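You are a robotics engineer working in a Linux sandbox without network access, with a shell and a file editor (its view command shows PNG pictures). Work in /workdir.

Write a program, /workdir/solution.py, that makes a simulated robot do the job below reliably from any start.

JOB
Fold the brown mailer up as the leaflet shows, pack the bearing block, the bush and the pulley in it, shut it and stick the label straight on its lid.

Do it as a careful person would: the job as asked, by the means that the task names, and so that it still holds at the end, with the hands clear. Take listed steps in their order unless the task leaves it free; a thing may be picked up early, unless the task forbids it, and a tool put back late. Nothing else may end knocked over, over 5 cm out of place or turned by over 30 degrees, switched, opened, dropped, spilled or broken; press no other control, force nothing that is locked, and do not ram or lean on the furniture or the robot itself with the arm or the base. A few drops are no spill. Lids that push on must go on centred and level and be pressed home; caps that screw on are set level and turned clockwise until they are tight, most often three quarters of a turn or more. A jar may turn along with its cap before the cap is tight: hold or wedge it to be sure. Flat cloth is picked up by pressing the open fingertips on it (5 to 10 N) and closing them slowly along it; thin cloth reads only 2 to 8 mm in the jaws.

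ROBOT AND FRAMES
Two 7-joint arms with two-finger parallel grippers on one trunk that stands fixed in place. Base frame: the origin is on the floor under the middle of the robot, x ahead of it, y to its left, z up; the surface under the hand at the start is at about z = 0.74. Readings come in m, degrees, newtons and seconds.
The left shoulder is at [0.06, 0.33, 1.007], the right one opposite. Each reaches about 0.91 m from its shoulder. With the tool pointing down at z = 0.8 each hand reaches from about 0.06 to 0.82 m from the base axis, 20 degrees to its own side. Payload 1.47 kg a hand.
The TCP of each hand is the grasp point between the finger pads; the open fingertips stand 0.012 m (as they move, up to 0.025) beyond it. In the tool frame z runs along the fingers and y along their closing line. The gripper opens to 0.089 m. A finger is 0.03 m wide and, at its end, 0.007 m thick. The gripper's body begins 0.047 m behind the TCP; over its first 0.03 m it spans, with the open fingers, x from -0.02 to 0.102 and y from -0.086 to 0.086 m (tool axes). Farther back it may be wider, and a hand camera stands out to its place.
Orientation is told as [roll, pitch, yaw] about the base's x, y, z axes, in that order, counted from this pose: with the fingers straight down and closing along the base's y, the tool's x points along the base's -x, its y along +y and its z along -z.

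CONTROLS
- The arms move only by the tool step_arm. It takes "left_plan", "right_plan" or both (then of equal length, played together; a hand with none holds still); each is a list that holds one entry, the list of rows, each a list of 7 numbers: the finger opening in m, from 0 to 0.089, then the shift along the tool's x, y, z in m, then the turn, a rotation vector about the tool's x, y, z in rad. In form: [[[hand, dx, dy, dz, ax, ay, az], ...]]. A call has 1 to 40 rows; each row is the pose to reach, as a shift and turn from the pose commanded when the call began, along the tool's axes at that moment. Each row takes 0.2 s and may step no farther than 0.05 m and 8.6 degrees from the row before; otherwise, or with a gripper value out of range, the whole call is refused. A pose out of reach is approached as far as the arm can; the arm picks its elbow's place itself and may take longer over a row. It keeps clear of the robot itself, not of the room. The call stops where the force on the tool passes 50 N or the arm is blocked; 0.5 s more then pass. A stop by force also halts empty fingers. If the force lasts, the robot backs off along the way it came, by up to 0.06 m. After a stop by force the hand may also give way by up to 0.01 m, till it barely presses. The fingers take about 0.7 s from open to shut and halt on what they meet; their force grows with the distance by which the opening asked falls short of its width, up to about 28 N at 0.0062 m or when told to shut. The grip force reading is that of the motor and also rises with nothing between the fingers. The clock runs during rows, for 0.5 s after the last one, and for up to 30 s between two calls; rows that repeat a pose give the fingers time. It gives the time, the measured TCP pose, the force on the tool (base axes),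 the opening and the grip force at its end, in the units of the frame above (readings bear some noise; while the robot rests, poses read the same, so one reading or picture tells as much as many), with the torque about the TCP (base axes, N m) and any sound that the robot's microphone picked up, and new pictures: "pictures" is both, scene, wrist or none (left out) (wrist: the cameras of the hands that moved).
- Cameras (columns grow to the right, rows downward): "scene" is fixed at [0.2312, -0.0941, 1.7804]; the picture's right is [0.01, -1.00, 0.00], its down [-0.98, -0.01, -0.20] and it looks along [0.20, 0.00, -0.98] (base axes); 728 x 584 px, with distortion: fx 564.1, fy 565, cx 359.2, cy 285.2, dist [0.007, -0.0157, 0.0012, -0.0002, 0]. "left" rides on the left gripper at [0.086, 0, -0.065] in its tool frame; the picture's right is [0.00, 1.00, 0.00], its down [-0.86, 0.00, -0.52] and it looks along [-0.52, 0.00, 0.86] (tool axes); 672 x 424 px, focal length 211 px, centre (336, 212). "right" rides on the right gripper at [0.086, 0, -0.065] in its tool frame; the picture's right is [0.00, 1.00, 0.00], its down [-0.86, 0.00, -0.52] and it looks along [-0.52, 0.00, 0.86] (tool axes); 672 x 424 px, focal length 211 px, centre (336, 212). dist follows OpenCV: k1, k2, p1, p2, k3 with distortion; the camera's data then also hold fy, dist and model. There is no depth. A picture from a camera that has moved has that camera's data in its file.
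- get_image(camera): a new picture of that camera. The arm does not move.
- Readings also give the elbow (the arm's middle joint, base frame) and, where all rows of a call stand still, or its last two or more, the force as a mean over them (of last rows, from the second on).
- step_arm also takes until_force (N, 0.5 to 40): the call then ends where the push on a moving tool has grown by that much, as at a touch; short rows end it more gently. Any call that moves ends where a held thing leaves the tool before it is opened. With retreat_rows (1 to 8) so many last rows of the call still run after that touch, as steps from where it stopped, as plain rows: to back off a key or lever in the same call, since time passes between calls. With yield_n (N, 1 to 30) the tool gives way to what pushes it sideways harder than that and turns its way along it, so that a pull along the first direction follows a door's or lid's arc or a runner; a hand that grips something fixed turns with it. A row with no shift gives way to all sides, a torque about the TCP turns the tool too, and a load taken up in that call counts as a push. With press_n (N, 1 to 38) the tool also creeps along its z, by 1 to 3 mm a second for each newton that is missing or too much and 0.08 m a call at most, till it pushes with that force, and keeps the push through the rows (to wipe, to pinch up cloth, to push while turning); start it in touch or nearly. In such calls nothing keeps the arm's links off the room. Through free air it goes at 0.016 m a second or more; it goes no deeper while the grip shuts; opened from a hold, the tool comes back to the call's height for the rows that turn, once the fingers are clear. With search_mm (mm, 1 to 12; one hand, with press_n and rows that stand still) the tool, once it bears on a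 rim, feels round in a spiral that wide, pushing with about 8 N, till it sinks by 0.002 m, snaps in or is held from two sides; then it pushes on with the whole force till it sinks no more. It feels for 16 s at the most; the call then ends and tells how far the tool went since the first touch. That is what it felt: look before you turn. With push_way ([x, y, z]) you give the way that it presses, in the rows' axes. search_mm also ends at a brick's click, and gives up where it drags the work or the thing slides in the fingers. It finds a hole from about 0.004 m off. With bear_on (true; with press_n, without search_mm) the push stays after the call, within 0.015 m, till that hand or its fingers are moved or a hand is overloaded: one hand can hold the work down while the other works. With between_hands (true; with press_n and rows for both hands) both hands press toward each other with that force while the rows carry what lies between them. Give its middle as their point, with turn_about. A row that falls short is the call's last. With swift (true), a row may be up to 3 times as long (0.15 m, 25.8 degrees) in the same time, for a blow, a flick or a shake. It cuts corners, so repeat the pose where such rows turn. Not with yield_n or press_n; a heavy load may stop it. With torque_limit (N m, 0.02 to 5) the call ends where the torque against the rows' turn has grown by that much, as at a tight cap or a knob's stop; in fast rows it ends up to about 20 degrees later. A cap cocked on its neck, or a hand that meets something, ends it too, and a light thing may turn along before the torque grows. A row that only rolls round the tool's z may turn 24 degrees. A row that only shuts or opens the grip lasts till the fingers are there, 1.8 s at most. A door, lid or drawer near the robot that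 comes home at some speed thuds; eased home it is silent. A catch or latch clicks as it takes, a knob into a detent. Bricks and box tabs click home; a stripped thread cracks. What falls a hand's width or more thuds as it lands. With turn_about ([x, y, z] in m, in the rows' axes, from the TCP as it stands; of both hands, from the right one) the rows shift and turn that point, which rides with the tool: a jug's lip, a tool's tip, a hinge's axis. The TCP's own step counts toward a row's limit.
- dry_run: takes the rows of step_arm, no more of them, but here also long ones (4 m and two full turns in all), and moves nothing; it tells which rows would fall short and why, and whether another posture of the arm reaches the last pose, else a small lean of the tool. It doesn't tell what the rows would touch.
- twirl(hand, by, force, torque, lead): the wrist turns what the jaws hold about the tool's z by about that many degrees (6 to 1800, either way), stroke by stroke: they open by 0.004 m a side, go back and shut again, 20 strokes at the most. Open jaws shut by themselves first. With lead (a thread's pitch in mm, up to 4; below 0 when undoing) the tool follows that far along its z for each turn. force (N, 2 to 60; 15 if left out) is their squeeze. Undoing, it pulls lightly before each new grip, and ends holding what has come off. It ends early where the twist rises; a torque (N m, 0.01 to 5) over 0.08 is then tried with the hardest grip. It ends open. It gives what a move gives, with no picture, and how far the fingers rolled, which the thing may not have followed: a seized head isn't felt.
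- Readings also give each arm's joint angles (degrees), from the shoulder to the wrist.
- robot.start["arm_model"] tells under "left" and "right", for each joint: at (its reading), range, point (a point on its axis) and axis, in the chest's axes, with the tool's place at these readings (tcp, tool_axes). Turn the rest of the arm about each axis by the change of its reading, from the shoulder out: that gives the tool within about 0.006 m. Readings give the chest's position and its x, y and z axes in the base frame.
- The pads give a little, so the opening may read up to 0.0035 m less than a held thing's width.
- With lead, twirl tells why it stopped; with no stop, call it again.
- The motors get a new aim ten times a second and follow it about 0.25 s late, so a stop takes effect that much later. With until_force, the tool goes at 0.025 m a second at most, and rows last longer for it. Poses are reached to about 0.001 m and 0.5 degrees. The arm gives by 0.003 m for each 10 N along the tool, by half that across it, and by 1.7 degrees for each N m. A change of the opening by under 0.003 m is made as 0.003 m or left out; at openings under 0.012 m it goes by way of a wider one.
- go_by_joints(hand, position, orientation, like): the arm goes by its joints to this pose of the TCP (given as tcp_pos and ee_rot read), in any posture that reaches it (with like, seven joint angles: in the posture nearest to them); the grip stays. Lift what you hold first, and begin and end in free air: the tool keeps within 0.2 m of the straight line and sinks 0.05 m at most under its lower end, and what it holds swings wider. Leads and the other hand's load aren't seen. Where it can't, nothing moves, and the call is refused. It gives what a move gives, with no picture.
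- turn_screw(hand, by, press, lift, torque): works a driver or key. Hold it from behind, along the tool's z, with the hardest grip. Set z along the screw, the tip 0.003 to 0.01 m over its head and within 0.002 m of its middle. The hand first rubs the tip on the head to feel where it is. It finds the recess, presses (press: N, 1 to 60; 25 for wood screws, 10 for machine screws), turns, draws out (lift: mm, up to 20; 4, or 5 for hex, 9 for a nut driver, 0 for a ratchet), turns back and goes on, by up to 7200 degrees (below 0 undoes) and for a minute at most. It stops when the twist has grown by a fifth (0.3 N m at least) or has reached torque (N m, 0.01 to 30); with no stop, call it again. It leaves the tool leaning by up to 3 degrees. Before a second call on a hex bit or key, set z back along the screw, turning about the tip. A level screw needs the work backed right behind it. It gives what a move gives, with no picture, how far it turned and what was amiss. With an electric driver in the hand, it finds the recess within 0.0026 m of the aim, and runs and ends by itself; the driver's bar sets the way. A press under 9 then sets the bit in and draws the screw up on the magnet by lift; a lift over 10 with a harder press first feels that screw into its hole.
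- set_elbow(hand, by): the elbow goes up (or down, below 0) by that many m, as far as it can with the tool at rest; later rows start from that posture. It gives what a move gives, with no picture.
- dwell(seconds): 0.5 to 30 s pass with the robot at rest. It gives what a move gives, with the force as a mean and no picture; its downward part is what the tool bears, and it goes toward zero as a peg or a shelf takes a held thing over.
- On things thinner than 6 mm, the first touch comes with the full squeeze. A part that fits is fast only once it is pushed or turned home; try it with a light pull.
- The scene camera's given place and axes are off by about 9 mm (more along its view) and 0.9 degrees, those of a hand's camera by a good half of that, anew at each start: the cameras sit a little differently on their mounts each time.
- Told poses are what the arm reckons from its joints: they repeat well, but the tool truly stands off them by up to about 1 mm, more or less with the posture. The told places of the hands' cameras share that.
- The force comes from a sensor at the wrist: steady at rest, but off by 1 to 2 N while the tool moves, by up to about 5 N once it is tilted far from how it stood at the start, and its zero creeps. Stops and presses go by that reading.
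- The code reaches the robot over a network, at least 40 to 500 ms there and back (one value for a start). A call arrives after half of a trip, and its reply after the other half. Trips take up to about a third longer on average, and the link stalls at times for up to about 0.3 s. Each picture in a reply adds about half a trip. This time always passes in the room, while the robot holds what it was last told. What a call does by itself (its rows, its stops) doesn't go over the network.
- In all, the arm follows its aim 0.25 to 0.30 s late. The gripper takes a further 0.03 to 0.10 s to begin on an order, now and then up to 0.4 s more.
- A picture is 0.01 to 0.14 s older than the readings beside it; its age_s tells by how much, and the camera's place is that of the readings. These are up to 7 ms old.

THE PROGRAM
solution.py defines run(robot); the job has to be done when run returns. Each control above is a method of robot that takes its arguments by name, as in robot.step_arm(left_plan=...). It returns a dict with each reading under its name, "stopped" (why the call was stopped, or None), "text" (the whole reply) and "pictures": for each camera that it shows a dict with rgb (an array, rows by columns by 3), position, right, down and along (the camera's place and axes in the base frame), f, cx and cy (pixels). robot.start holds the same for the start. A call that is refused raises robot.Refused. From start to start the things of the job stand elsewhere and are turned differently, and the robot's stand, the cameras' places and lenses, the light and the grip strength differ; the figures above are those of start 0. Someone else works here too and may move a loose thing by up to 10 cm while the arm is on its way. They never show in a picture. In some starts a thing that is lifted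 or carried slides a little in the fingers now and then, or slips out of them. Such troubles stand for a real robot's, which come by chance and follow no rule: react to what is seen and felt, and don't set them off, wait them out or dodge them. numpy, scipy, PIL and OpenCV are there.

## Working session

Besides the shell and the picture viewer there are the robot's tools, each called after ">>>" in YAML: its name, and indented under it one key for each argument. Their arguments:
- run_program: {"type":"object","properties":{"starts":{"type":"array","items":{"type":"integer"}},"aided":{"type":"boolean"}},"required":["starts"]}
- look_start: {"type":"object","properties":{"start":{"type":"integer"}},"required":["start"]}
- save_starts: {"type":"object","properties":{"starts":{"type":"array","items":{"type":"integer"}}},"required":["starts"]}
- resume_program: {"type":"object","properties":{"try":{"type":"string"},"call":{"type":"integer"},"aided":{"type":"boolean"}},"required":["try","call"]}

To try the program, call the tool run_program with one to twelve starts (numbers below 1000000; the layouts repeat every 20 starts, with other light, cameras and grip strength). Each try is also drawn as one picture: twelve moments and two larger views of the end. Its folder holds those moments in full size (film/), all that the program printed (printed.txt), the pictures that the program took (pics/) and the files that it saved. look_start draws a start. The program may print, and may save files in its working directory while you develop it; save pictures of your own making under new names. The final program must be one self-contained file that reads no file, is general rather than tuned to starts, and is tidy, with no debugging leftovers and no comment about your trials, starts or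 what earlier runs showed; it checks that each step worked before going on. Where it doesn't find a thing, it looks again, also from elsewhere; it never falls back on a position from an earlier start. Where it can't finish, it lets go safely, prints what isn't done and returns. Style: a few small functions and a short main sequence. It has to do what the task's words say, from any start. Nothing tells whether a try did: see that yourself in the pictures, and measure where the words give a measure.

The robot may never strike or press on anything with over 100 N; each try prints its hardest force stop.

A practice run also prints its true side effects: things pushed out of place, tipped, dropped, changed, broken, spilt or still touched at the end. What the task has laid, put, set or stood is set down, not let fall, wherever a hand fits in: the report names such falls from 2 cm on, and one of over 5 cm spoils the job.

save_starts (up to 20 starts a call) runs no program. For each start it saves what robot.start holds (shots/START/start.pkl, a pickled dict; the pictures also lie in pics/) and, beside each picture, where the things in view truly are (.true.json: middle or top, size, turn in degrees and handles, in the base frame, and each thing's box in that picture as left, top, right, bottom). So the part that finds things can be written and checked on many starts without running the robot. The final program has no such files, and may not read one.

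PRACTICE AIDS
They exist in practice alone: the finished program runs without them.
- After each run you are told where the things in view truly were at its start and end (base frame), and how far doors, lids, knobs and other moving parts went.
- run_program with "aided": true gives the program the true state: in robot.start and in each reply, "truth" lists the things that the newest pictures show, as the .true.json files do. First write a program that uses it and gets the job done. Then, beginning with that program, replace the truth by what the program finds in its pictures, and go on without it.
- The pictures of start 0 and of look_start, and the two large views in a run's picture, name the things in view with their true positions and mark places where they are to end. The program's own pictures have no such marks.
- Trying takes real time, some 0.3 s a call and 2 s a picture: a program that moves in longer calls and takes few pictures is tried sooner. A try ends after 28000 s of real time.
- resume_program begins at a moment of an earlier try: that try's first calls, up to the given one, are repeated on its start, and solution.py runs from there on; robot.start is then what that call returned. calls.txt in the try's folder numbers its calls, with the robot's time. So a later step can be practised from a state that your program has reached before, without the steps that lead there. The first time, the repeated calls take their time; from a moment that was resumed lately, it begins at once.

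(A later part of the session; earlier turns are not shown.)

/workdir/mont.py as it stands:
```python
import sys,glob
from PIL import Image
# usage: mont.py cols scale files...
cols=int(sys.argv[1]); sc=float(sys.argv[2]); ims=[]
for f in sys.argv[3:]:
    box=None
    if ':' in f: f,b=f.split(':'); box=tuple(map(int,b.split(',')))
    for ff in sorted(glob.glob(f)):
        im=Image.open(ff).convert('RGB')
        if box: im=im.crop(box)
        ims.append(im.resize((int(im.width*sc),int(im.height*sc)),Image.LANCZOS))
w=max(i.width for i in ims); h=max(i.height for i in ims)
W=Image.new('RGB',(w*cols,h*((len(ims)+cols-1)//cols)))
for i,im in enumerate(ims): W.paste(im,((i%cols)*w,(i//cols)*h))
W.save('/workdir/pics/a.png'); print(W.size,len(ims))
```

>>> run_program:
  starts: [51,52,53,54,55,58,59,77]
  aided: false

```text
start 51: the program ran to its end; ended at 897 s after 433 calls; force stops 1, the hardest at 50 N; side effects: none; picture: runs/133_start51/film.png
truly, at the start (base frame, m): brown mailer middle [0.422, 0.001, 0.741], turned -145.0 degrees; bearing block middle [0.544, 0.201, 0.748], turned 149.0 degrees; brown mailer inside top [0.424, -0.002, 0.743], turned -145.0 degrees; bush middle [0.281, 0.262, 0.748], turned -123.0 degrees; pulley middle [0.616, 0.336, 0.748], turned -85.0 degrees; label middle [0.469, -0.401, 0.815], turned -66.0 degrees; brown mailer left front ear middle [0.47, 0.138, 0.741], turned to -0.0 degrees (shut 90.0, open 0.0); brown mailer back wall middle [0.471, -0.069, 0.741], turned to -0.0 degrees (shut 90.0, open 0.0); brown mailer right back ear middle [0.374, -0.136, 0.741], turned to 0.0 degrees (shut 90.0, open 0.0); brown mailer lid middle [0.52, -0.137, 0.741], turned to -0.0 degrees (shut 90.0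, open 0.0); brown mailer right lid wing middle [0.43, -0.201, 0.741], turned to 0.0 degrees (shut 90.0, open 0.0); brown mailer left inner wall middle [0.585, 0.116, 0.741], turned to 0.0 degrees (shut 90.0, open 0.0); brown mailer left wall top middle [0.557, 0.096, 0.741], turned to 0.0 degrees (shut 90.0, open 0.0); brown mailer left outer wall middle [0.528, 0.076, 0.741], turned to -0.0 degrees (shut 90.0, open 0.0); brown mailer right outer wall middle [0.316, -0.074, 0.741], turned to -0.0 degrees (shut 90.0, open 0.0); brown mailer tuck flap middle [0.566, -0.203, 0.741], turned to -0.0 degrees (shut 90.0, open 0.0)
truly, at the end (base frame, m): label middle [0.459, 0.031, 0.804], turned -92.0 degrees; brown mailer right wall top middle [0.461, 0.107, 0.805], turned to 86.9 degrees (shut 90.0, open 0.0); brown mailer left wall top middle [0.451, -0.083, 0.805], turned to 84.9 degrees (shut 90.0, open 0.0); brown mailer right outer wall middle [0.462, 0.11, 0.773], turned to 89.6 degrees (shut 90.0, open 0.0); brown mailer left outer wall middle [0.451, -0.086, 0.773], turned to 89.6 degrees (shut 90.0, open 0.0); brown mailer right lid wing middle [0.46, 0.098, 0.779], turned to 91.4 degrees (shut 90.0, open 0.0); brown mailer right inner wall middle [0.461, 0.103, 0.774], turned to 92.5 degrees (shut 90.0, open 0.0); brown mailer left lid wing middle [0.451, -0.074, 0.779], turned to 92.0 degrees (shut 90.0, open 0.0); brown mailer left inner wall middle [0.451, -0.079, 0.774], turned to 94.4 degrees (shut 90.0, open 0.0); brown mailer lid middle [0.456, 0.012, 0.802], turned to 91.3 degrees (shut 90.0, open 0.0); label feeder middle [0.515, -0.381, 0.777], turned -66.0 degrees; brown mailer front wall middle [0.511, 0.009, 0.773], turned to 89.2 degrees (shut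 90.0, open 0.0); brown mailer back wall middle [0.403, 0.015, 0.773], turned to 91.2 degrees (shut 90.0, open 0.0); leaflet middle [0.779, -0.035, 0.873], turned -74.0 degrees
truly, parts that move: brown mailer left front ear turns from 90 (shut) to 0 (open) degrees: -0 at the start, -8 to 161 on the way, 89.5 at the end; brown mailer back wall turns from 90 (shut) to 0 (open) degrees: -0 at the start, -0 to 147.4 on the way, 91.2 at the end; brown mailer right back ear turns from 90 (shut) to 0 (open) degrees: 0 at the start, -27.2 to 164.5 on the way, 89.5 at the end; brown mailer lid turns from 90 (shut) to 0 (open) degrees: -0 at the start, -7.4 to 91.4 on the way, 91.3 at the end; brown mailer right lid wing turns from 90 (shut) to 0 (open) degrees: 0 at the start, 0 to 172 on the way, 91.4 at the end; brown mailer left inner wall turns from 90 (shut) to 0 (open) degrees: 0 at the start, -0.4 to 135 on the way, 94.4 at the end; brown mailer left wall top turns from 90 (shut) to 0 (open) degrees: 0 at the start, -0.6 to 89.8 on the way, 84.9 at the end; brown mailer left outer wall turns from 90 (shut) to 0 (open) degrees: -0 at the start, -0.4 to 90.5 on the way, 89.6 at the end
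start the creases: the arm was stopped: stopped in row 9 (right hand): the force on the tool passed its limit at 50 N (the readings are from after the stop); the commanded pose is now the measured one
pack the pulley: it slipped out
The mailer is folded, packed, shut and labelled.

start 52: the program ran to its end; ended at 823 s after 418 calls; force stops 0; side effects: none; picture: runs/133_start52/film.png
truly, at the start (base frame, m): brown mailer middle [0.482, -0.031, 0.741], turned -120.0 degrees; bearing block middle [0.622, 0.339, 0.748], turned 115.0 degrees; brown mailer inside top [0.485, -0.033, 0.743], turned -120.0 degrees; bush middle [0.578, 0.216, 0.748], turned 62.0 degrees; pulley middle [0.433, 0.304, 0.748], turned -125.0 degrees; label middle [0.448, -0.394, 0.815], turned -55.0 degrees; brown mailer right outer wall middle [0.417, -0.144, 0.741], turned to -0.0 degrees (shut 90.0, open 0.0); brown mailer right wall top middle [0.4, -0.174, 0.741], turned to 0.0 degrees (shut 90.0, open 0.0); brown mailer right back ear middle [0.496, -0.176, 0.741], turned to 0.0 degrees (shut 90.0, open 0.0); brown mailer left front ear middle [0.468, 0.114, 0.741], turned to -0.0 degrees (shut 90.0, open 0.0); brown mailer right front ear middle [0.35, -0.092, 0.741], turned to -0.0 degrees (shut 90.0, open 0.0); brown mailer right inner wall middle [0.383, -0.204, 0.741], turned to 0.0 degrees (shut 90.0, open 0.0); brown mailer back wall middle [0.556, -0.074, 0.741], turned to -0.0 degrees (shut 90.0, open 0.0); brown mailer front wall middle [0.408, 0.011, 0.741], turned to 0.0 degrees (shut 90.0, open 0.0); brown mailer left inner wall middle [0.581, 0.142, 0.741], turned to 0.0 degrees (shut 90.0, open 0.0); brown mailer left wall top middle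 [0.564, 0.112, 0.741], turned to 0.0 degrees (shut 90.0, open 0.0)
truly, at the end (base frame, m): label middle [0.472, 0.056, 0.804], turned -85.0 degrees; brown mailer left wall top middle [0.476, -0.06, 0.805], turned to 85.9 degrees (shut 90.0, open 0.0); brown mailer right wall top middle [0.466, 0.131, 0.805], turned to 85.5 degrees (shut 90.0, open 0.0); brown mailer left outer wall middle [0.476, -0.063, 0.773], turned to 89.6 degrees (shut 90.0, open 0.0); brown mailer right outer wall middle [0.466, 0.134, 0.773], turned to 89.6 degrees (shut 90.0, open 0.0); brown mailer right lid wing middle [0.466, 0.122, 0.779], turned to 91.0 degrees (shut 90.0, open 0.0); brown mailer left inner wall middle [0.476, -0.056, 0.774], turned to 93.4 degrees (shut 90.0, open 0.0); brown mailer right inner wall middle [0.466, 0.127, 0.774], turned to 93.8 degrees (shut 90.0, open 0.0); brown mailer lid middle [0.471, 0.036, 0.802], turned to 91.3 degrees (shut 90.0, open 0.0); label feeder middle [0.489, -0.365, 0.777], turned -55.0 degrees; brown mailer front wall middle [0.526, 0.038, 0.773], turned to 89.2 degrees (shut 90.0, open 0.0); brown mailer back wall middle [0.418, 0.033, 0.773], turned to 91.2 degrees (shut 90.0, open 0.0)
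truly, parts that move: brown mailer right outer wall turns from 90 (shut) to 0 (open) degrees: -0 at the start, -1.2 to 90.4 on the way, 89.6 at the end; brown mailer right wall top turns from 90 (shut) to 0 (open) degrees: 0 at the start, -0.5 to 87.5 on the way, 85.5 at the end; brown mailer right back ear turns from 90 (shut) to 0 (open) degrees: 0 at the start, -19.1 to 164.8 on the way, 89.5 at the end; brown mailer left front ear turns from 90 (shut) to 0 (open) degrees: -0 at the start, -7.6 to 161.9 on the way, 89.5 at the end; brown mailer right front ear turns from 90 (shut) to 0 (open) degrees: -0 at the start, -1 to 163.1 on the way, 89.5 at the end; brown mailer right inner wall turns from 90 (shut) to 0 (open) degrees: 0 at the start, 0 to 129.9 on the way, 93.8 at the end; brown mailer back wall turns from 90 (shut) to 0 (open) degrees: -0 at the start, -0 to 144.5 on the way, 91.2 at the end; brown mailer front wall turns from 90 (shut) to 0 (open) degrees: 0 at the start, 0 to 140.1 on the way, 89.2 at the end
The mailer is folded, packed, shut and labelled.

start 53: the program ran to its end; ended at 242 s after 137 calls; force stops 10, the hardest at 50 N; side effects: none; picture: runs/133_start53/film.png
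truly, at the start (base frame, m): brown mailer middle [0.539, 0.003, 0.741], turned 87.0 degrees; bearing block middle [0.393, 0.309, 0.748], turned 70.0 degrees; brown mailer inside top [0.535, 0.003, 0.743], turned 87.0 degrees; bush middle [0.334, 0.391, 0.748], turned 81.0 degrees; pulley middle [0.44, 0.409, 0.748], turned 122.0 degrees; label middle [0.331, -0.193, 0.815], turned -116.0 degrees; brown mailer left outer wall middle [0.533, -0.127, 0.741], turned to -0.0 degrees (shut 90.0, open 0.0); brown mailer left back ear middle [0.449, -0.112, 0.741], turned to 0.0 degrees (shut 90.0, open 0.0); brown mailer left wall top middle [0.531, -0.162, 0.741], turned to 0.0 degrees (shut 90.0, open 0.0); brown mailer left inner wall middle [0.53, -0.196, 0.741], turned to 0.0 degrees (shut 90.0, open 0.0); brown mailer left front ear middle [0.617, -0.12, 0.741], turned to -0.0 degrees (shut 90.0, open 0.0); brown mailer back wall middle [0.453, 0.007, 0.741], turned to -0.0 degrees (shut 90.0, open 0.0); label feeder middle [0.376, -0.215, 0.777], turned -116.0 degrees; brown mailer front wall middle [0.624, -0.001, 0.741], turned to 0.0 degrees (shut 90.0, open 0.0); brown mailer left lid wing middle [0.364, -0.099, 0.741], turned to 0.0 degrees (shut 90.0, open 0.0); brown mailer lid middle [0.369, 0.011, 0.741], turned to -0.0 degrees (shut 90.0, open 0.0)
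truly, at the end (base frame, m): brown mailer middle [0.539, 0.003, 0.741], turned 87.0 degrees; bearing block middle [0.394, 0.54, 0.748], turned 0.0 degrees; brown mailer inside top [0.535, 0.003, 0.743], turned 87.0 degrees; bush middle [0.499, 0.54, 0.748], turned 80.0 degrees; pulley middle [0.612, 0.54, 0.748], turned 123.0 degrees; label middle [0.331, -0.193, 0.815], turned -116.0 degrees; brown mailer right inner wall middle [0.548, 0.202, 0.741], turned to 0.0 degrees (shut 90.0, open 0.0); brown mailer left inner wall middle [0.53, -0.196, 0.741], turned to 0.0 degrees (shut 90.0, open 0.0); brown mailer right wall top middle [0.546, 0.168, 0.741], turned to 0.0 degrees (shut 90.0, open 0.0); brown mailer left wall top middle [0.531, -0.162, 0.741], turned to 0.0 degrees (shut 90.0, open 0.0); brown mailer right outer wall middle [0.545, 0.133, 0.741], turned to -0.0 degrees (shut 90.0, open 0.0); brown mailer left outer wall middle [0.533, -0.127, 0.741], turned to -0.0 degrees (shut 90.0, open 0.0); brown mailer left front ear middle [0.617, -0.12, 0.741], turned to -0.0 degrees (shut 90.0, open 0.0); brown mailer right front ear middle [0.628, 0.118, 0.741], turned to -0.0 degrees (shut 90.0, open 0.0); brown mailer right back ear middle [0.46, 0.125, 0.741], turned to 0.0 degrees (shut 90.0, open 0.0); label feeder middle [0.376, -0.215, 0.777], turned -116.0 degrees
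truly, parts that move: brown mailer left outer wall turns from 90 (shut) to 0 (open) degrees: -0 at the start, -0 to -0 on the way, -0 at the end; brown mailer left back ear turns from 90 (shut) to 0 (open) degrees: 0 at the start, 0 to 0 on the way, 0 at the end; brown mailer left wall top turns from 90 (shut) to 0 (open) degrees: 0 at the start, 0 to 0 on the way, 0 at the end; brown mailer left inner wall turns from 90 (shut) to 0 (open) degrees: 0 at the start, 0 to 0 on the way, 0 at the end; brown mailer left front ear turns from 90 (shut) to 0 (open) degrees: -0 at the start, -0 to -0 on the way, -0 at the end; brown mailer back wall turns from 90 (shut) to 0 (open) degrees: -0 at the start, -0 to -0 on the way, -0 at the end; brown mailer front wall turns from 90 (shut) to 0 (open) degrees: 0 at the start, 0 to 0 on the way, 0 at the end; brown mailer left lid wing turns from 90 (shut) to 0 (open) degrees: 0 at the start, 0 to 0 on the way, 0 at the end
slide the blank into place: the arm was stopped: stopped in row 6 (right hand): the force on the tool passed its limit at 50 N (the readings are from after the stop); the commanded pose is now the measured one
slide the blank into place: the arm was stopped: stopped in row 7 (right hand): the force on the tool passed its limit at 50 N (the readings are from after the stop); the commanded pose is now the measured one
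slide the blank into place: the arm was stopped: stopped in row 7 (right hand): the force on the tool passed its limit at 50 N (the readings are from after the stop); the commanded pose is now the measured one
slide the blank into place: the arm was stopped: stopped in row 7 (right hand): the force on the tool passed its limit at 50 N (the readings are from after the stop); the commanded pose is now the measured one
slide the blank into place: the arm was stopped: stopped in row 7 (right hand): the force on the tool passed its limit at 50 N (the readings are from after the stop); the commanded pose is now the measured one
slide the blank into place: the arm was stopped: stopped in row 6 (right hand): the force on the tool passed its limit at 50 N (the readings are from after the stop); the commanded pose is now the measured one
slide the blank into place: the arm was stopped: stopped in row 7 (right hand): the force on the tool passed its limit at 50 N (the readings are from after the stop); the commanded pose is now the measured one
slide the blank into place: the arm was stopped: stopped in row 6 (right hand): the force on the tool passed its limit at 50 N (the readings are from after the stop); the commanded pose is now the measured one
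slide the blank into place: the arm was stopped: stopped in row 9 (right hand): the force on the tool passed its limit at 50 N (the readings are from after the stop); the commanded pose is now the measured one
slide the blank into place: the arm was stopped: stopped in row 6 (right hand): the force on the tool passed its limit at 50 N (the readings are from after the stop); the commanded pose is now the measured one
Gave up: could not slide the blank into place. Not done: fold the mailer, pack the parts, shut the lid, stick the label on.

start 54: the program ran to its end; ended at 824 s after 399 calls; force stops 0; side effects: none; picture: runs/133_start54/film.png
truly, at the start (base frame, m): brown mailer middle [0.552, 0.094, 0.741], turned -175.0 degrees; bearing block middle [0.454, 0.525, 0.748], turned 24.0 degrees; brown mailer inside top [0.552, 0.09, 0.743], turned -175.0 degrees; bush middle [0.461, 0.366, 0.748], turned -88.0 degrees; pulley middle [0.339, 0.305, 0.748], turned 75.0 degrees; label middle [0.389, -0.31, 0.815], turned -108.0 degrees; brown mailer right back ear middle [0.44, 0.0, 0.742], turned to 0.0 degrees (shut 90.0, open 0.0); brown mailer right outer wall middle [0.422, 0.083, 0.741], turned to -0.0 degrees (shut 90.0, open 0.0); brown mailer right lid wing middle [0.455, -0.084, 0.742], turned to 0.0 degrees (shut 90.0, open 0.0); brown mailer back wall middle [0.559, 0.008, 0.741], turned to -0.0 degrees (shut 90.0, open 0.0); brown mailer right wall top middle [0.388, 0.081, 0.741], turned to -0.0 degrees (shut 90.0, open 0.0); brown mailer lid middle [0.565, -0.075, 0.741], turned to 0.0 degrees (shut 90.0, open 0.0); brown mailer right inner wall middle [0.353, 0.078, 0.741], turned to 0.0 degrees (shut 90.0, open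 0.0); brown mailer right front ear middle [0.427, 0.168, 0.742], turned to 0.0 degrees (shut 90.0, open 0.0); brown mailer front wall middle [0.545, 0.179, 0.741], turned to -0.0 degrees (shut 90.0, open 0.0); brown mailer tuck flap middle [0.572, -0.155, 0.741], turned to -0.0 degrees (shut 90.0, open 0.0)
truly, at the end (base frame, m): label middle [0.457, 0.085, 0.804], turned -85.0 degrees; brown mailer left wall top middle [0.467, -0.028, 0.805], turned to 86.8 degrees (shut 90.0, open 0.0); brown mailer right wall top middle [0.451, 0.162, 0.805], turned to 87.4 degrees (shut 90.0, open 0.0); brown mailer left outer wall middle [0.468, -0.031, 0.773], turned to 89.6 degrees (shut 90.0, open 0.0); brown mailer right outer wall middle [0.45, 0.165, 0.773], turned to 89.6 degrees (shut 90.0, open 0.0); brown mailer left lid wing middle [0.465, -0.019, 0.779], turned to 91.4 degrees (shut 90.0, open 0.0); brown mailer left inner wall middle [0.467, -0.024, 0.774], turned to 92.6 degrees (shut 90.0, open 0.0); brown mailer right lid wing middle [0.45, 0.153, 0.779], turned to 91.3 degrees (shut 90.0, open 0.0); brown mailer right inner wall middle [0.451, 0.158, 0.774], turned to 92.0 degrees (shut 90.0, open 0.0); brown mailer lid middle [0.459, 0.067, 0.802], turned to 91.3 degrees (shut 90.0, open 0.0); label feeder middle [0.436, -0.325, 0.777], turned -108.0 degrees; brown mailer front wall middle [0.513, 0.072, 0.773], turned to 89.2 degrees (shut 90.0, open 0.0); brown mailer back wall middle [0.406, 0.062, 0.773], turned to 91.2 degrees (shut 90.0, open 0.0); leaflet middle [0.879, -0.007, 0.873], turned -91.0 degrees
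truly, parts that move: brown mailer right back ear turns from 90 (shut) to 0 (open) degrees: 0 at the start, -21.2 to 165.4 on the way, 89.5 at the end; brown mailer right outer wall turns from 90 (shut) to 0 (open) degrees: -0 at the start, -0 to 90.4 on the way, 89.6 at the end; brown mailer right lid wing turns from 90 (shut) to 0 (open) degrees: 0 at the start, 0 to 172 on the way, 91.3 at the end; brown mailer back wall turns from 90 (shut) to 0 (open) degrees: -0 at the start, -0 to 145.3 on the way, 91.2 at the end; brown mailer right wall top turns from 90 (shut) to 0 (open) degrees: -0 at the start, -0.7 to 90.7 on the way, 87.4 at the end; brown mailer lid turns from 90 (shut) to 0 (open) degrees: 0 at the start, -7.7 to 91.4 on the way, 91.3 at the end; brown mailer right inner wall turns from 90 (shut) to 0 (open) degrees: 0 at the start, -0.1 to 132.3 on the way, 92 at the end; brown mailer right front ear turns from 90 (shut) to 0 (open) degrees: 0 at the start, -1 to 163.2 on the way, 89.5 at the end
The mailer is folded, packed, shut and labelled.

start 55: the program ran to its end; ended at 855 s after 421 calls; force stops 0; side effects: none; picture: runs/133_start55/film.png
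truly, at the start (base frame, m): brown mailer middle [0.573, 0.14, 0.741], turned -176.0 degrees; bearing block middle [0.442, 0.298, 0.748], turned 139.0 degrees; brown mailer inside top [0.573, 0.136, 0.743], turned -176.0 degrees; bush middle [0.389, 0.485, 0.748], turned -39.0 degrees; pulley middle [0.536, 0.415, 0.748], turned -47.0 degrees; label middle [0.417, -0.259, 0.815], turned -124.0 degrees; brown mailer right lid wing middle [0.475, -0.037, 0.741], turned to 0.0 degrees (shut 90.0, open 0.0); brown mailer right back ear middle [0.461, 0.048, 0.741], turned to 0.0 degrees (shut 90.0, open 0.0); brown mailer lid middle [0.585, -0.029, 0.741], turned to -0.0 degrees (shut 90.0, open 0.0); brown mailer back wall middle [0.579, 0.055, 0.741], turned to -0.0 degrees (shut 90.0, open 0.0); brown mailer right outer wall middle [0.443, 0.131, 0.741], turned to -0.0 degrees (shut 90.0, open 0.0); brown mailer right wall top middle [0.408, 0.128, 0.741], turned to 0.0 degrees (shut 90.0, open 0.0); brown mailer right inner wall middle [0.374, 0.126, 0.741], turned to 0.0 degrees (shut 90.0, open 0.0); brown mailer tuck flap middle [0.591, -0.109, 0.741], turned to -0.0 degrees (shut 90.0, open 0.0); brown mailer right front ear middle [0.448, 0.216, 0.741], turned to -0.0 degrees (shut 90.0, open 0.0); brown mailer left lid wing middle [0.695, -0.021, 0.741], turned to 0.0 degrees (shut 90.0, open 0.0)
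truly, at the end (base frame, m): label middle [0.456, 0.144, 0.804], turned -86.0 degrees; brown mailer left wall top middle [0.466, 0.032, 0.805], turned to 86.5 degrees (shut 90.0, open 0.0); brown mailer right wall top middle [0.451, 0.222, 0.805], turned to 86.1 degrees (shut 90.0, open 0.0); brown mailer left outer wall middle [0.467, 0.029, 0.773], turned to 89.6 degrees (shut 90.0, open 0.0); brown mailer left lid wing middle [0.465, 0.041, 0.779], turned to 91.1 degrees (shut 90.0, open 0.0); brown mailer right outer wall middle [0.451, 0.226, 0.773], turned to 89.6 degrees (shut 90.0, open 0.0); brown mailer left inner wall middle [0.466, 0.036, 0.774], turned to 92.8 degrees (shut 90.0, open 0.0); brown mailer right lid wing middle [0.45, 0.213, 0.779], turned to 91.3 degrees (shut 90.0, open 0.0); brown mailer right inner wall middle [0.451, 0.218, 0.774], turned to 93.2 degrees (shut 90.0, open 0.0); brown mailer lid middle [0.458, 0.127, 0.802], turned to 91.3 degrees (shut 90.0, open 0.0); brown mailer front wall middle [0.513, 0.132, 0.773], turned to 89.2 degrees (shut 90.0, open 0.0); brown mailer back wall middle [0.405, 0.123, 0.773], turned to 91.2 degrees (shut 90.0, open 0.0); label feeder middle [0.458, -0.287, 0.777], turned -124.0 degrees; leaflet middle [0.905, 0.23, 0.873], turned -89.0 degrees
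truly, parts that move: brown mailer right lid wing turns from 90 (shut) to 0 (open) degrees: 0 at the start, 0 to 172 on the way, 91.3 at the end; brown mailer right back ear turns from 90 (shut) to 0 (open) degrees: 0 at the start, -23.3 to 164.4 on the way, 89.5 at the end; brown mailer lid turns from 90 (shut) to 0 (open) degrees: -0 at the start, -6 to 91.4 on the way, 91.3 at the end; brown mailer back wall turns from 90 (shut) to 0 (open) degrees: -0 at the start, -0 to 146.1 on the way, 91.2 at the end; brown mailer right outer wall turns from 90 (shut) to 0 (open) degrees: -0 at the start, -0 to 90.4 on the way, 89.6 at the end; brown mailer right wall top turns from 90 (shut) to 0 (open) degrees: 0 at the start, -0.6 to 87.7 on the way, 86.1 at the end; brown mailer right inner wall turns from 90 (shut) to 0 (open) degrees: 0 at the start, -0.1 to 130.7 on the way, 93.2 at the end; brown mailer tuck flap turns from 90 (shut) to 0 (open) degrees: -0 at the start, -0 to 117.6 on the way, 88.3 at the end
The mailer is folded, packed, shut and labelled.

start 58: the program ran to its end; ended at 850 s after 427 calls; force stops 2, the hardest at 50 N; side effects: none; picture: runs/133_start58/film.png
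truly, at the start (base frame, m): brown mailer middle [0.49, -0.035, 0.741], turned -7.0 degrees; bearing block middle [0.387, 0.312, 0.748], turned -57.0 degrees; brown mailer inside top [0.49, -0.031, 0.743], turned -7.0 degrees; bush middle [0.37, 0.204, 0.748], turned 98.0 degrees; pulley middle [0.563, 0.298, 0.748], turned 87.0 degrees; label middle [0.507, -0.349, 0.815], turned -120.0 degrees; brown mailer front wall middle [0.479, -0.12, 0.741], turned to 0.0 degrees (shut 90.0, open 0.0); brown mailer left front ear middle [0.362, -0.104, 0.741], turned to -0.0 degrees (shut 90.0, open 0.0); brown mailer left outer wall middle [0.361, -0.02, 0.741], turned to -0.0 degrees (shut 90.0, open 0.0); brown mailer right front ear middle [0.597, -0.133, 0.741], turned to -0.0 degrees (shut 90.0, open 0.0); brown mailer left wall top middle [0.326, -0.015, 0.741], turned to -0.0 degrees (shut 90.0, open 0.0); brown mailer back wall middle [0.5, 0.05, 0.741], turned to -0.0 degrees (shut 90.0, open 0.0); brown mailer right outer wall middle [0.619, -0.051, 0.741], turned to -0.0 degrees (shut 90.0, open 0.0); brown mailer left inner wall middle [0.292, -0.011, 0.741], turned to -0.0 degrees (shut 90.0, open 0.0); brown mailer left back ear middle [0.382, 0.063, 0.741], turned to 0.0 degrees (shut 90.0, open 0.0); brown mailer right wall top middle [0.653, -0.056, 0.741], turned to 0.0 degrees (shut 90.0, open 0.0)
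truly, at the end (base frame, m): label middle [0.475, 0.06, 0.804], turned -89.0 degrees; brown mailer left wall top middle [0.475, -0.055, 0.805], turned to 85.6 degrees (shut 90.0, open 0.0); brown mailer right wall top middle [0.474, 0.136, 0.805], turned to 86.6 degrees (shut 90.0, open 0.0); brown mailer left outer wall middle [0.475, -0.058, 0.773], turned to 89.6 degrees (shut 90.0, open 0.0); brown mailer right outer wall middle [0.474, 0.139, 0.773], turned to 89.6 degrees (shut 90.0, open 0.0); brown mailer left lid wing middle [0.473, -0.046, 0.779], turned to 91.2 degrees (shut 90.0, open 0.0); brown mailer left inner wall middle [0.475, -0.051, 0.774], turned to 93.7 degrees (shut 90.0, open 0.0); brown mailer right lid wing middle [0.473, 0.127, 0.779], turned to 91.0 degrees (shut 90.0, open 0.0); brown mailer right inner wall middle [0.474, 0.132, 0.774], turned to 92.7 degrees (shut 90.0, open 0.0); brown mailer lid middle [0.474, 0.041, 0.802], turned to 91.3 degrees (shut 90.0, open 0.0); brown mailer front wall middle [0.529, 0.041, 0.773], turned to 89.2 degrees (shut 90.0, open 0.0); brown mailer back wall middle [0.421, 0.04, 0.773], turned to 91.2 degrees (shut 90.0, open 0.0); label feeder middle [0.55, -0.374, 0.777], turned -120.0 degrees; leaflet middle [0.894, -0.067, 0.873], turned -92.0 degrees
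truly, parts that move: brown mailer front wall turns from 90 (shut) to 0 (open) degrees: 0 at the start, 0 to 141.1 on the way, 89.2 at the end; brown mailer left front ear turns from 90 (shut) to 0 (open) degrees: -0 at the start, -9.7 to 161.6 on the way, 89.5 at the end; brown mailer left outer wall turns from 90 (shut) to 0 (open) degrees: -0 at the start, -1.2 to 90.5 on the way, 89.6 at the end; brown mailer right front ear turns from 90 (shut) to 0 (open) degrees: -0 at the start, -1 to 161.3 on the way, 89.5 at the end; brown mailer left wall top turns from 90 (shut) to 0 (open) degrees: -0 at the start, -0.6 to 86.2 on the way, 85.6 at the end; brown mailer back wall turns from 90 (shut) to 0 (open) degrees: -0 at the start, -0 to 143.8 on the way, 91.2 at the end; brown mailer right outer wall turns from 90 (shut) to 0 (open) degrees: -0 at the start, -0 to 90.4 on the way, 89.6 at the end; brown mailer left inner wall turns from 90 (shut) to 0 (open) degrees: -0 at the start, -0 to 135.6 on the way, 93.7 at the end
lock a side wall: the arm was stopped: stopped in row 5 (left hand): the force on the tool passed its limit at 50 N (the readings are from after the stop); the commanded pose is now the measured one
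lock a side wall: the arm was stopped: stopped in row 5 (left hand): the force on the tool passed its limit at 50 N (the readings are from after the stop); the commanded pose is now the measured one
The mailer is folded, packed, shut and labelled.

start 59: the program ran to its end; ended at 862 s after 413 calls; force stops 0; side effects: none; picture: runs/133_start59/film.png
truly, at the start (base frame, m): brown mailer middle [0.647, -0.042, 0.741], turned 120.0 degrees; bearing block middle [0.566, 0.269, 0.748], turned 114.0 degrees; brown mailer inside top [0.644, -0.044, 0.743], turned 120.0 degrees; bush middle [0.539, 0.378, 0.748], turned 115.0 degrees; pulley middle [0.692, 0.225, 0.748], turned -62.0 degrees; label middle [0.595, -0.381, 0.815], turned -84.0 degrees; brown mailer right inner wall middle [0.549, 0.131, 0.741], turned to 0.0 degrees (shut 90.0, open 0.0); brown mailer tuck flap middle [0.431, -0.166, 0.741], turned to -0.0 degrees (shut 90.0, open 0.0); brown mailer lid middle [0.5, -0.126, 0.741], turned to -0.0 degrees (shut 90.0, open 0.0); brown mailer right wall top middle [0.566, 0.101, 0.741], turned to 0.0 degrees (shut 90.0, open 0.0); brown mailer right lid wing middle [0.445, -0.031, 0.741], turned to 0.0 degrees (shut 90.0, open 0.0); brown mailer right outer wall middle [0.583, 0.071, 0.741], turned to -0.0 degrees (shut 90.0, open 0.0); brown mailer back wall middle [0.573, -0.085, 0.741], turned to -0.0 degrees (shut 90.0, open 0.0); brown mailer left lid wing middle [0.555, -0.222, 0.741], turned to 0.0 degrees (shut 90.0, open 0.0); brown mailer right back ear middle [0.515, 0.019, 0.741], turned to 0.0 degrees (shut 90.0, open 0.0); brown mailer right front ear middle [0.661, 0.103, 0.741], turned to -0.0 degrees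 (shut 90.0, open 0.0)
truly, at the end (base frame, m): label middle [0.521, 0.026, 0.804], turned -88.0 degrees; brown mailer left wall top middle [0.521, -0.088, 0.805], turned to 87.4 degrees (shut 90.0, open 0.0); brown mailer right wall top middle [0.518, 0.102, 0.805], turned to 85.4 degrees (shut 90.0, open 0.0); brown mailer left outer wall middle [0.521, -0.091, 0.773], turned to 89.6 degrees (shut 90.0, open 0.0); brown mailer right outer wall middle [0.518, 0.106, 0.773], turned to 89.6 degrees (shut 90.0, open 0.0); brown mailer left lid wing middle [0.52, -0.079, 0.779], turned to 91.4 degrees (shut 90.0, open 0.0); brown mailer right lid wing middle [0.517, 0.094, 0.779], turned to 91.4 degrees (shut 90.0, open 0.0); brown mailer left inner wall middle [0.521, -0.084, 0.774], turned to 91.9 degrees (shut 90.0, open 0.0); brown mailer right inner wall middle [0.518, 0.098, 0.774], turned to 93.9 degrees (shut 90.0, open 0.0); brown mailer lid middle [0.519, 0.007, 0.802], turned to 91.3 degrees (shut 90.0, open 0.0); brown mailer front wall middle [0.574, 0.008, 0.773], turned to 89.2 degrees (shut 90.0, open 0.0); label feeder middle [0.645, -0.376, 0.777], turned -84.0 degrees; brown mailer back wall middle [0.466, 0.006, 0.773], turned to 91.2 degrees (shut 90.0, open 0.0)
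truly, parts that move: brown mailer right inner wall turns from 90 (shut) to 0 (open) degrees: 0 at the start, 0 to 131.5 on the way, 93.9 at the end; brown mailer tuck flap turns from 90 (shut) to 0 (open) degrees: -0 at the start, -0 to 117.4 on the way, 88.2 at the end; brown mailer lid turns from 90 (shut) to 0 (open) degrees: -0 at the start, -6.9 to 91.4 on the way, 91.3 at the end; brown mailer right wall top turns from 90 (shut) to 0 (open) degrees: 0 at the start, -1.1 to 88.2 on the way, 85.4 at the end; brown mailer right lid wing turns from 90 (shut) to 0 (open) degrees: 0 at the start, 0 to 172 on the way, 91.4 at the end; brown mailer right outer wall turns from 90 (shut) to 0 (open) degrees: -0 at the start, -0 to 90.4 on the way, 89.6 at the end; brown mailer back wall turns from 90 (shut) to 0 (open) degrees: -0 at the start, -0.1 to 148.1 on the way, 91.2 at the end; brown mailer left lid wing turns from 90 (shut) to 0 (open) degrees: 0 at the start, -8.5 to 172 on the way, 91.4 at the end
The mailer is folded, packed, shut and labelled.

start 77: the program ran to its end; ended at 986 s after 454 calls; force stops 1, the hardest at 50 N; side effects: none; picture: runs/133_start77/film.png
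truly, at the start (base frame, m): brown mailer middle [0.473, 0.022, 0.741], turned -85.0 degrees; bearing block middle [0.496, 0.302, 0.748], turned 92.0 degrees; brown mailer inside top [0.477, 0.022, 0.743], turned -85.0 degrees; bush middle [0.608, 0.188, 0.748], turned 167.0 degrees; pulley middle [0.346, 0.29, 0.748], turned -176.0 degrees; label middle [0.515, -0.321, 0.815], turned -123.0 degrees; brown mailer right outer wall middle [0.483, -0.107, 0.741], turned to -0.0 degrees (shut 90.0, open 0.0); brown mailer right front ear middle [0.398, -0.103, 0.741], turned to -0.0 degrees (shut 90.0, open 0.0); brown mailer right wall top middle [0.486, -0.142, 0.741], turned to 0.0 degrees (shut 90.0, open 0.0); brown mailer right inner wall middle [0.489, -0.176, 0.741], turned to 0.0 degrees (shut 90.0, open 0.0); brown mailer right back ear middle [0.566, -0.09, 0.741], turned to 0.0 degrees (shut 90.0, open 0.0); brown mailer front wall middle [0.388, 0.015, 0.741], turned to 0.0 degrees (shut 90.0, open 0.0); brown mailer back wall middle [0.558, 0.029, 0.741], turned to -0.0 degrees (shut 90.0, open 0.0); brown mailer left inner wall middle [0.457, 0.221, 0.741], turned to 0.0 degrees (shut 90.0, open 0.0); brown mailer left wall top middle [0.46, 0.186, 0.741], turned to 0.0 degrees (shut 90.0, open 0.0); brown mailer right lid wing middle [0.651, -0.074, 0.741], turned to 0.0 degrees (shut 90.0, open 0.0)
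truly, at the end (base frame, m): label middle [0.458, 0.09, 0.804], turned -85.0 degrees; brown mailer left wall top middle [0.465, -0.024, 0.805], turned to 86.9 degrees (shut 90.0, open 0.0); brown mailer right wall top middle [0.452, 0.166, 0.805], turned to 89.0 degrees (shut 90.0, open 0.0); brown mailer left outer wall middle [0.465, -0.027, 0.773], turned to 89.6 degrees (shut 90.0, open 0.0); brown mailer right outer wall middle [0.452, 0.17, 0.773], turned to 89.6 degrees (shut 90.0, open 0.0); brown mailer left lid wing middle [0.463, -0.015, 0.779], turned to 91.5 degrees (shut 90.0, open 0.0); brown mailer left inner wall middle [0.465, -0.02, 0.774], turned to 92.4 degrees (shut 90.0, open 0.0); brown mailer right lid wing middle [0.452, 0.157, 0.779], turned to 92.1 degrees (shut 90.0, open 0.0); brown mailer right inner wall middle [0.452, 0.163, 0.774], turned to 90.3 degrees (shut 90.0, open 0.0); brown mailer lid middle [0.458, 0.071, 0.802], turned to 91.3 degrees (shut 90.0, open 0.0); brown mailer front wall middle [0.513, 0.075, 0.773], turned to 89.2 degrees (shut 90.0, open 0.0); brown mailer back wall middle [0.405, 0.068, 0.773], turned to 91.2 degrees (shut 90.0, open 0.0); label feeder middle [0.557, -0.348, 0.777], turned -123.0 degrees
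truly, parts that move: brown mailer right outer wall turns from 90 (shut) to 0 (open) degrees: -0 at the start, -0 to 90.4 on the way, 89.6 at the end; brown mailer right front ear turns from 90 (shut) to 0 (open) degrees: -0 at the start, -1 to 162.5 on the way, 89.5 at the end; brown mailer right wall top turns from 90 (shut) to 0 (open) degrees: 0 at the start, -0.6 to 90.4 on the way, 89 at the end; brown mailer right inner wall turns from 90 (shut) to 0 (open) degrees: 0 at the start, 0 to 126.2 on the way, 90.3 at the end; brown mailer right back ear turns from 90 (shut) to 0 (open) degrees: 0 at the start, -24.9 to 167.8 on the way, 89.5 at the end; brown mailer front wall turns from 90 (shut) to 0 (open) degrees: 0 at the start, 0 to 141.8 on the way, 89.2 at the end; brown mailer back wall turns from 90 (shut) to 0 (open) degrees: -0 at the start, -0 to 146.6 on the way, 91.2 at the end; brown mailer left inner wall turns from 90 (shut) to 0 (open) degrees: 0 at the start, 0 to 134.2 on the way, 92.4 at the end
fold the ears in: the arm was stopped: stopped in row 20 (left hand): the force on the tool passed its limit at 50 N (the readings are from after the stop); the commanded pose is now the measured one
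pack the bearing block: it slipped out
The mailer is folded, packed, shut and labelled.
```

```bash
cd /workdir && ls runs/133_start53/film | head -20; python3 mont.py 3 0.8 'runs/133_start53/film/*0[6-8]*.png' ; grep -n "slide" runs/122_start33/log.txt | cut -c1-170 | head -20
```

```text
00_0s.png
01_23s.png
02_40s.png
03_50s.png
04_68s.png
05_87s.png
06_103s.png
07_125s.png
08_153s.png
09_174s.png
10_207s.png
11_242s.png
(1536, 640) 4
44:===== slide the blank into place 39
45:40 t=66 slide<prepare l tip [166.1 -84.4] 15.2 err [ 0.1 -0.4 -0.2] F [-0.   0.1] -0.1 op 0.0 q3 -30 q7 11 
46:40 t=66 slide<prepare r tip [166.   84.3] 15.6 err [-0.   0.3  0.2] F [-0.2 -0.1] -0.1 op 0.0 q3 4 q7 46 
47:42 t=66 LOOK confirm<slide [0.56, 0.57] BAD at [539.    3.   87.1] tilt 0 err [-2.1  2.7 -0.1] 
48:43 t=75 slide<prepare l tip [352.7   7.8] 4.7 err [ 0.3 -0.4  0.3] F [0. 0.] 0.0 op 0.0 q3 -38 q7 -3 
49:43 t=75 slide<prepare r tip [-28.7 143.1] 4.1 err [ 0.4 -0.7 -0.3] F [-0.1  0. ] -0.1 op 0.0 q3 11 q7 63 
```

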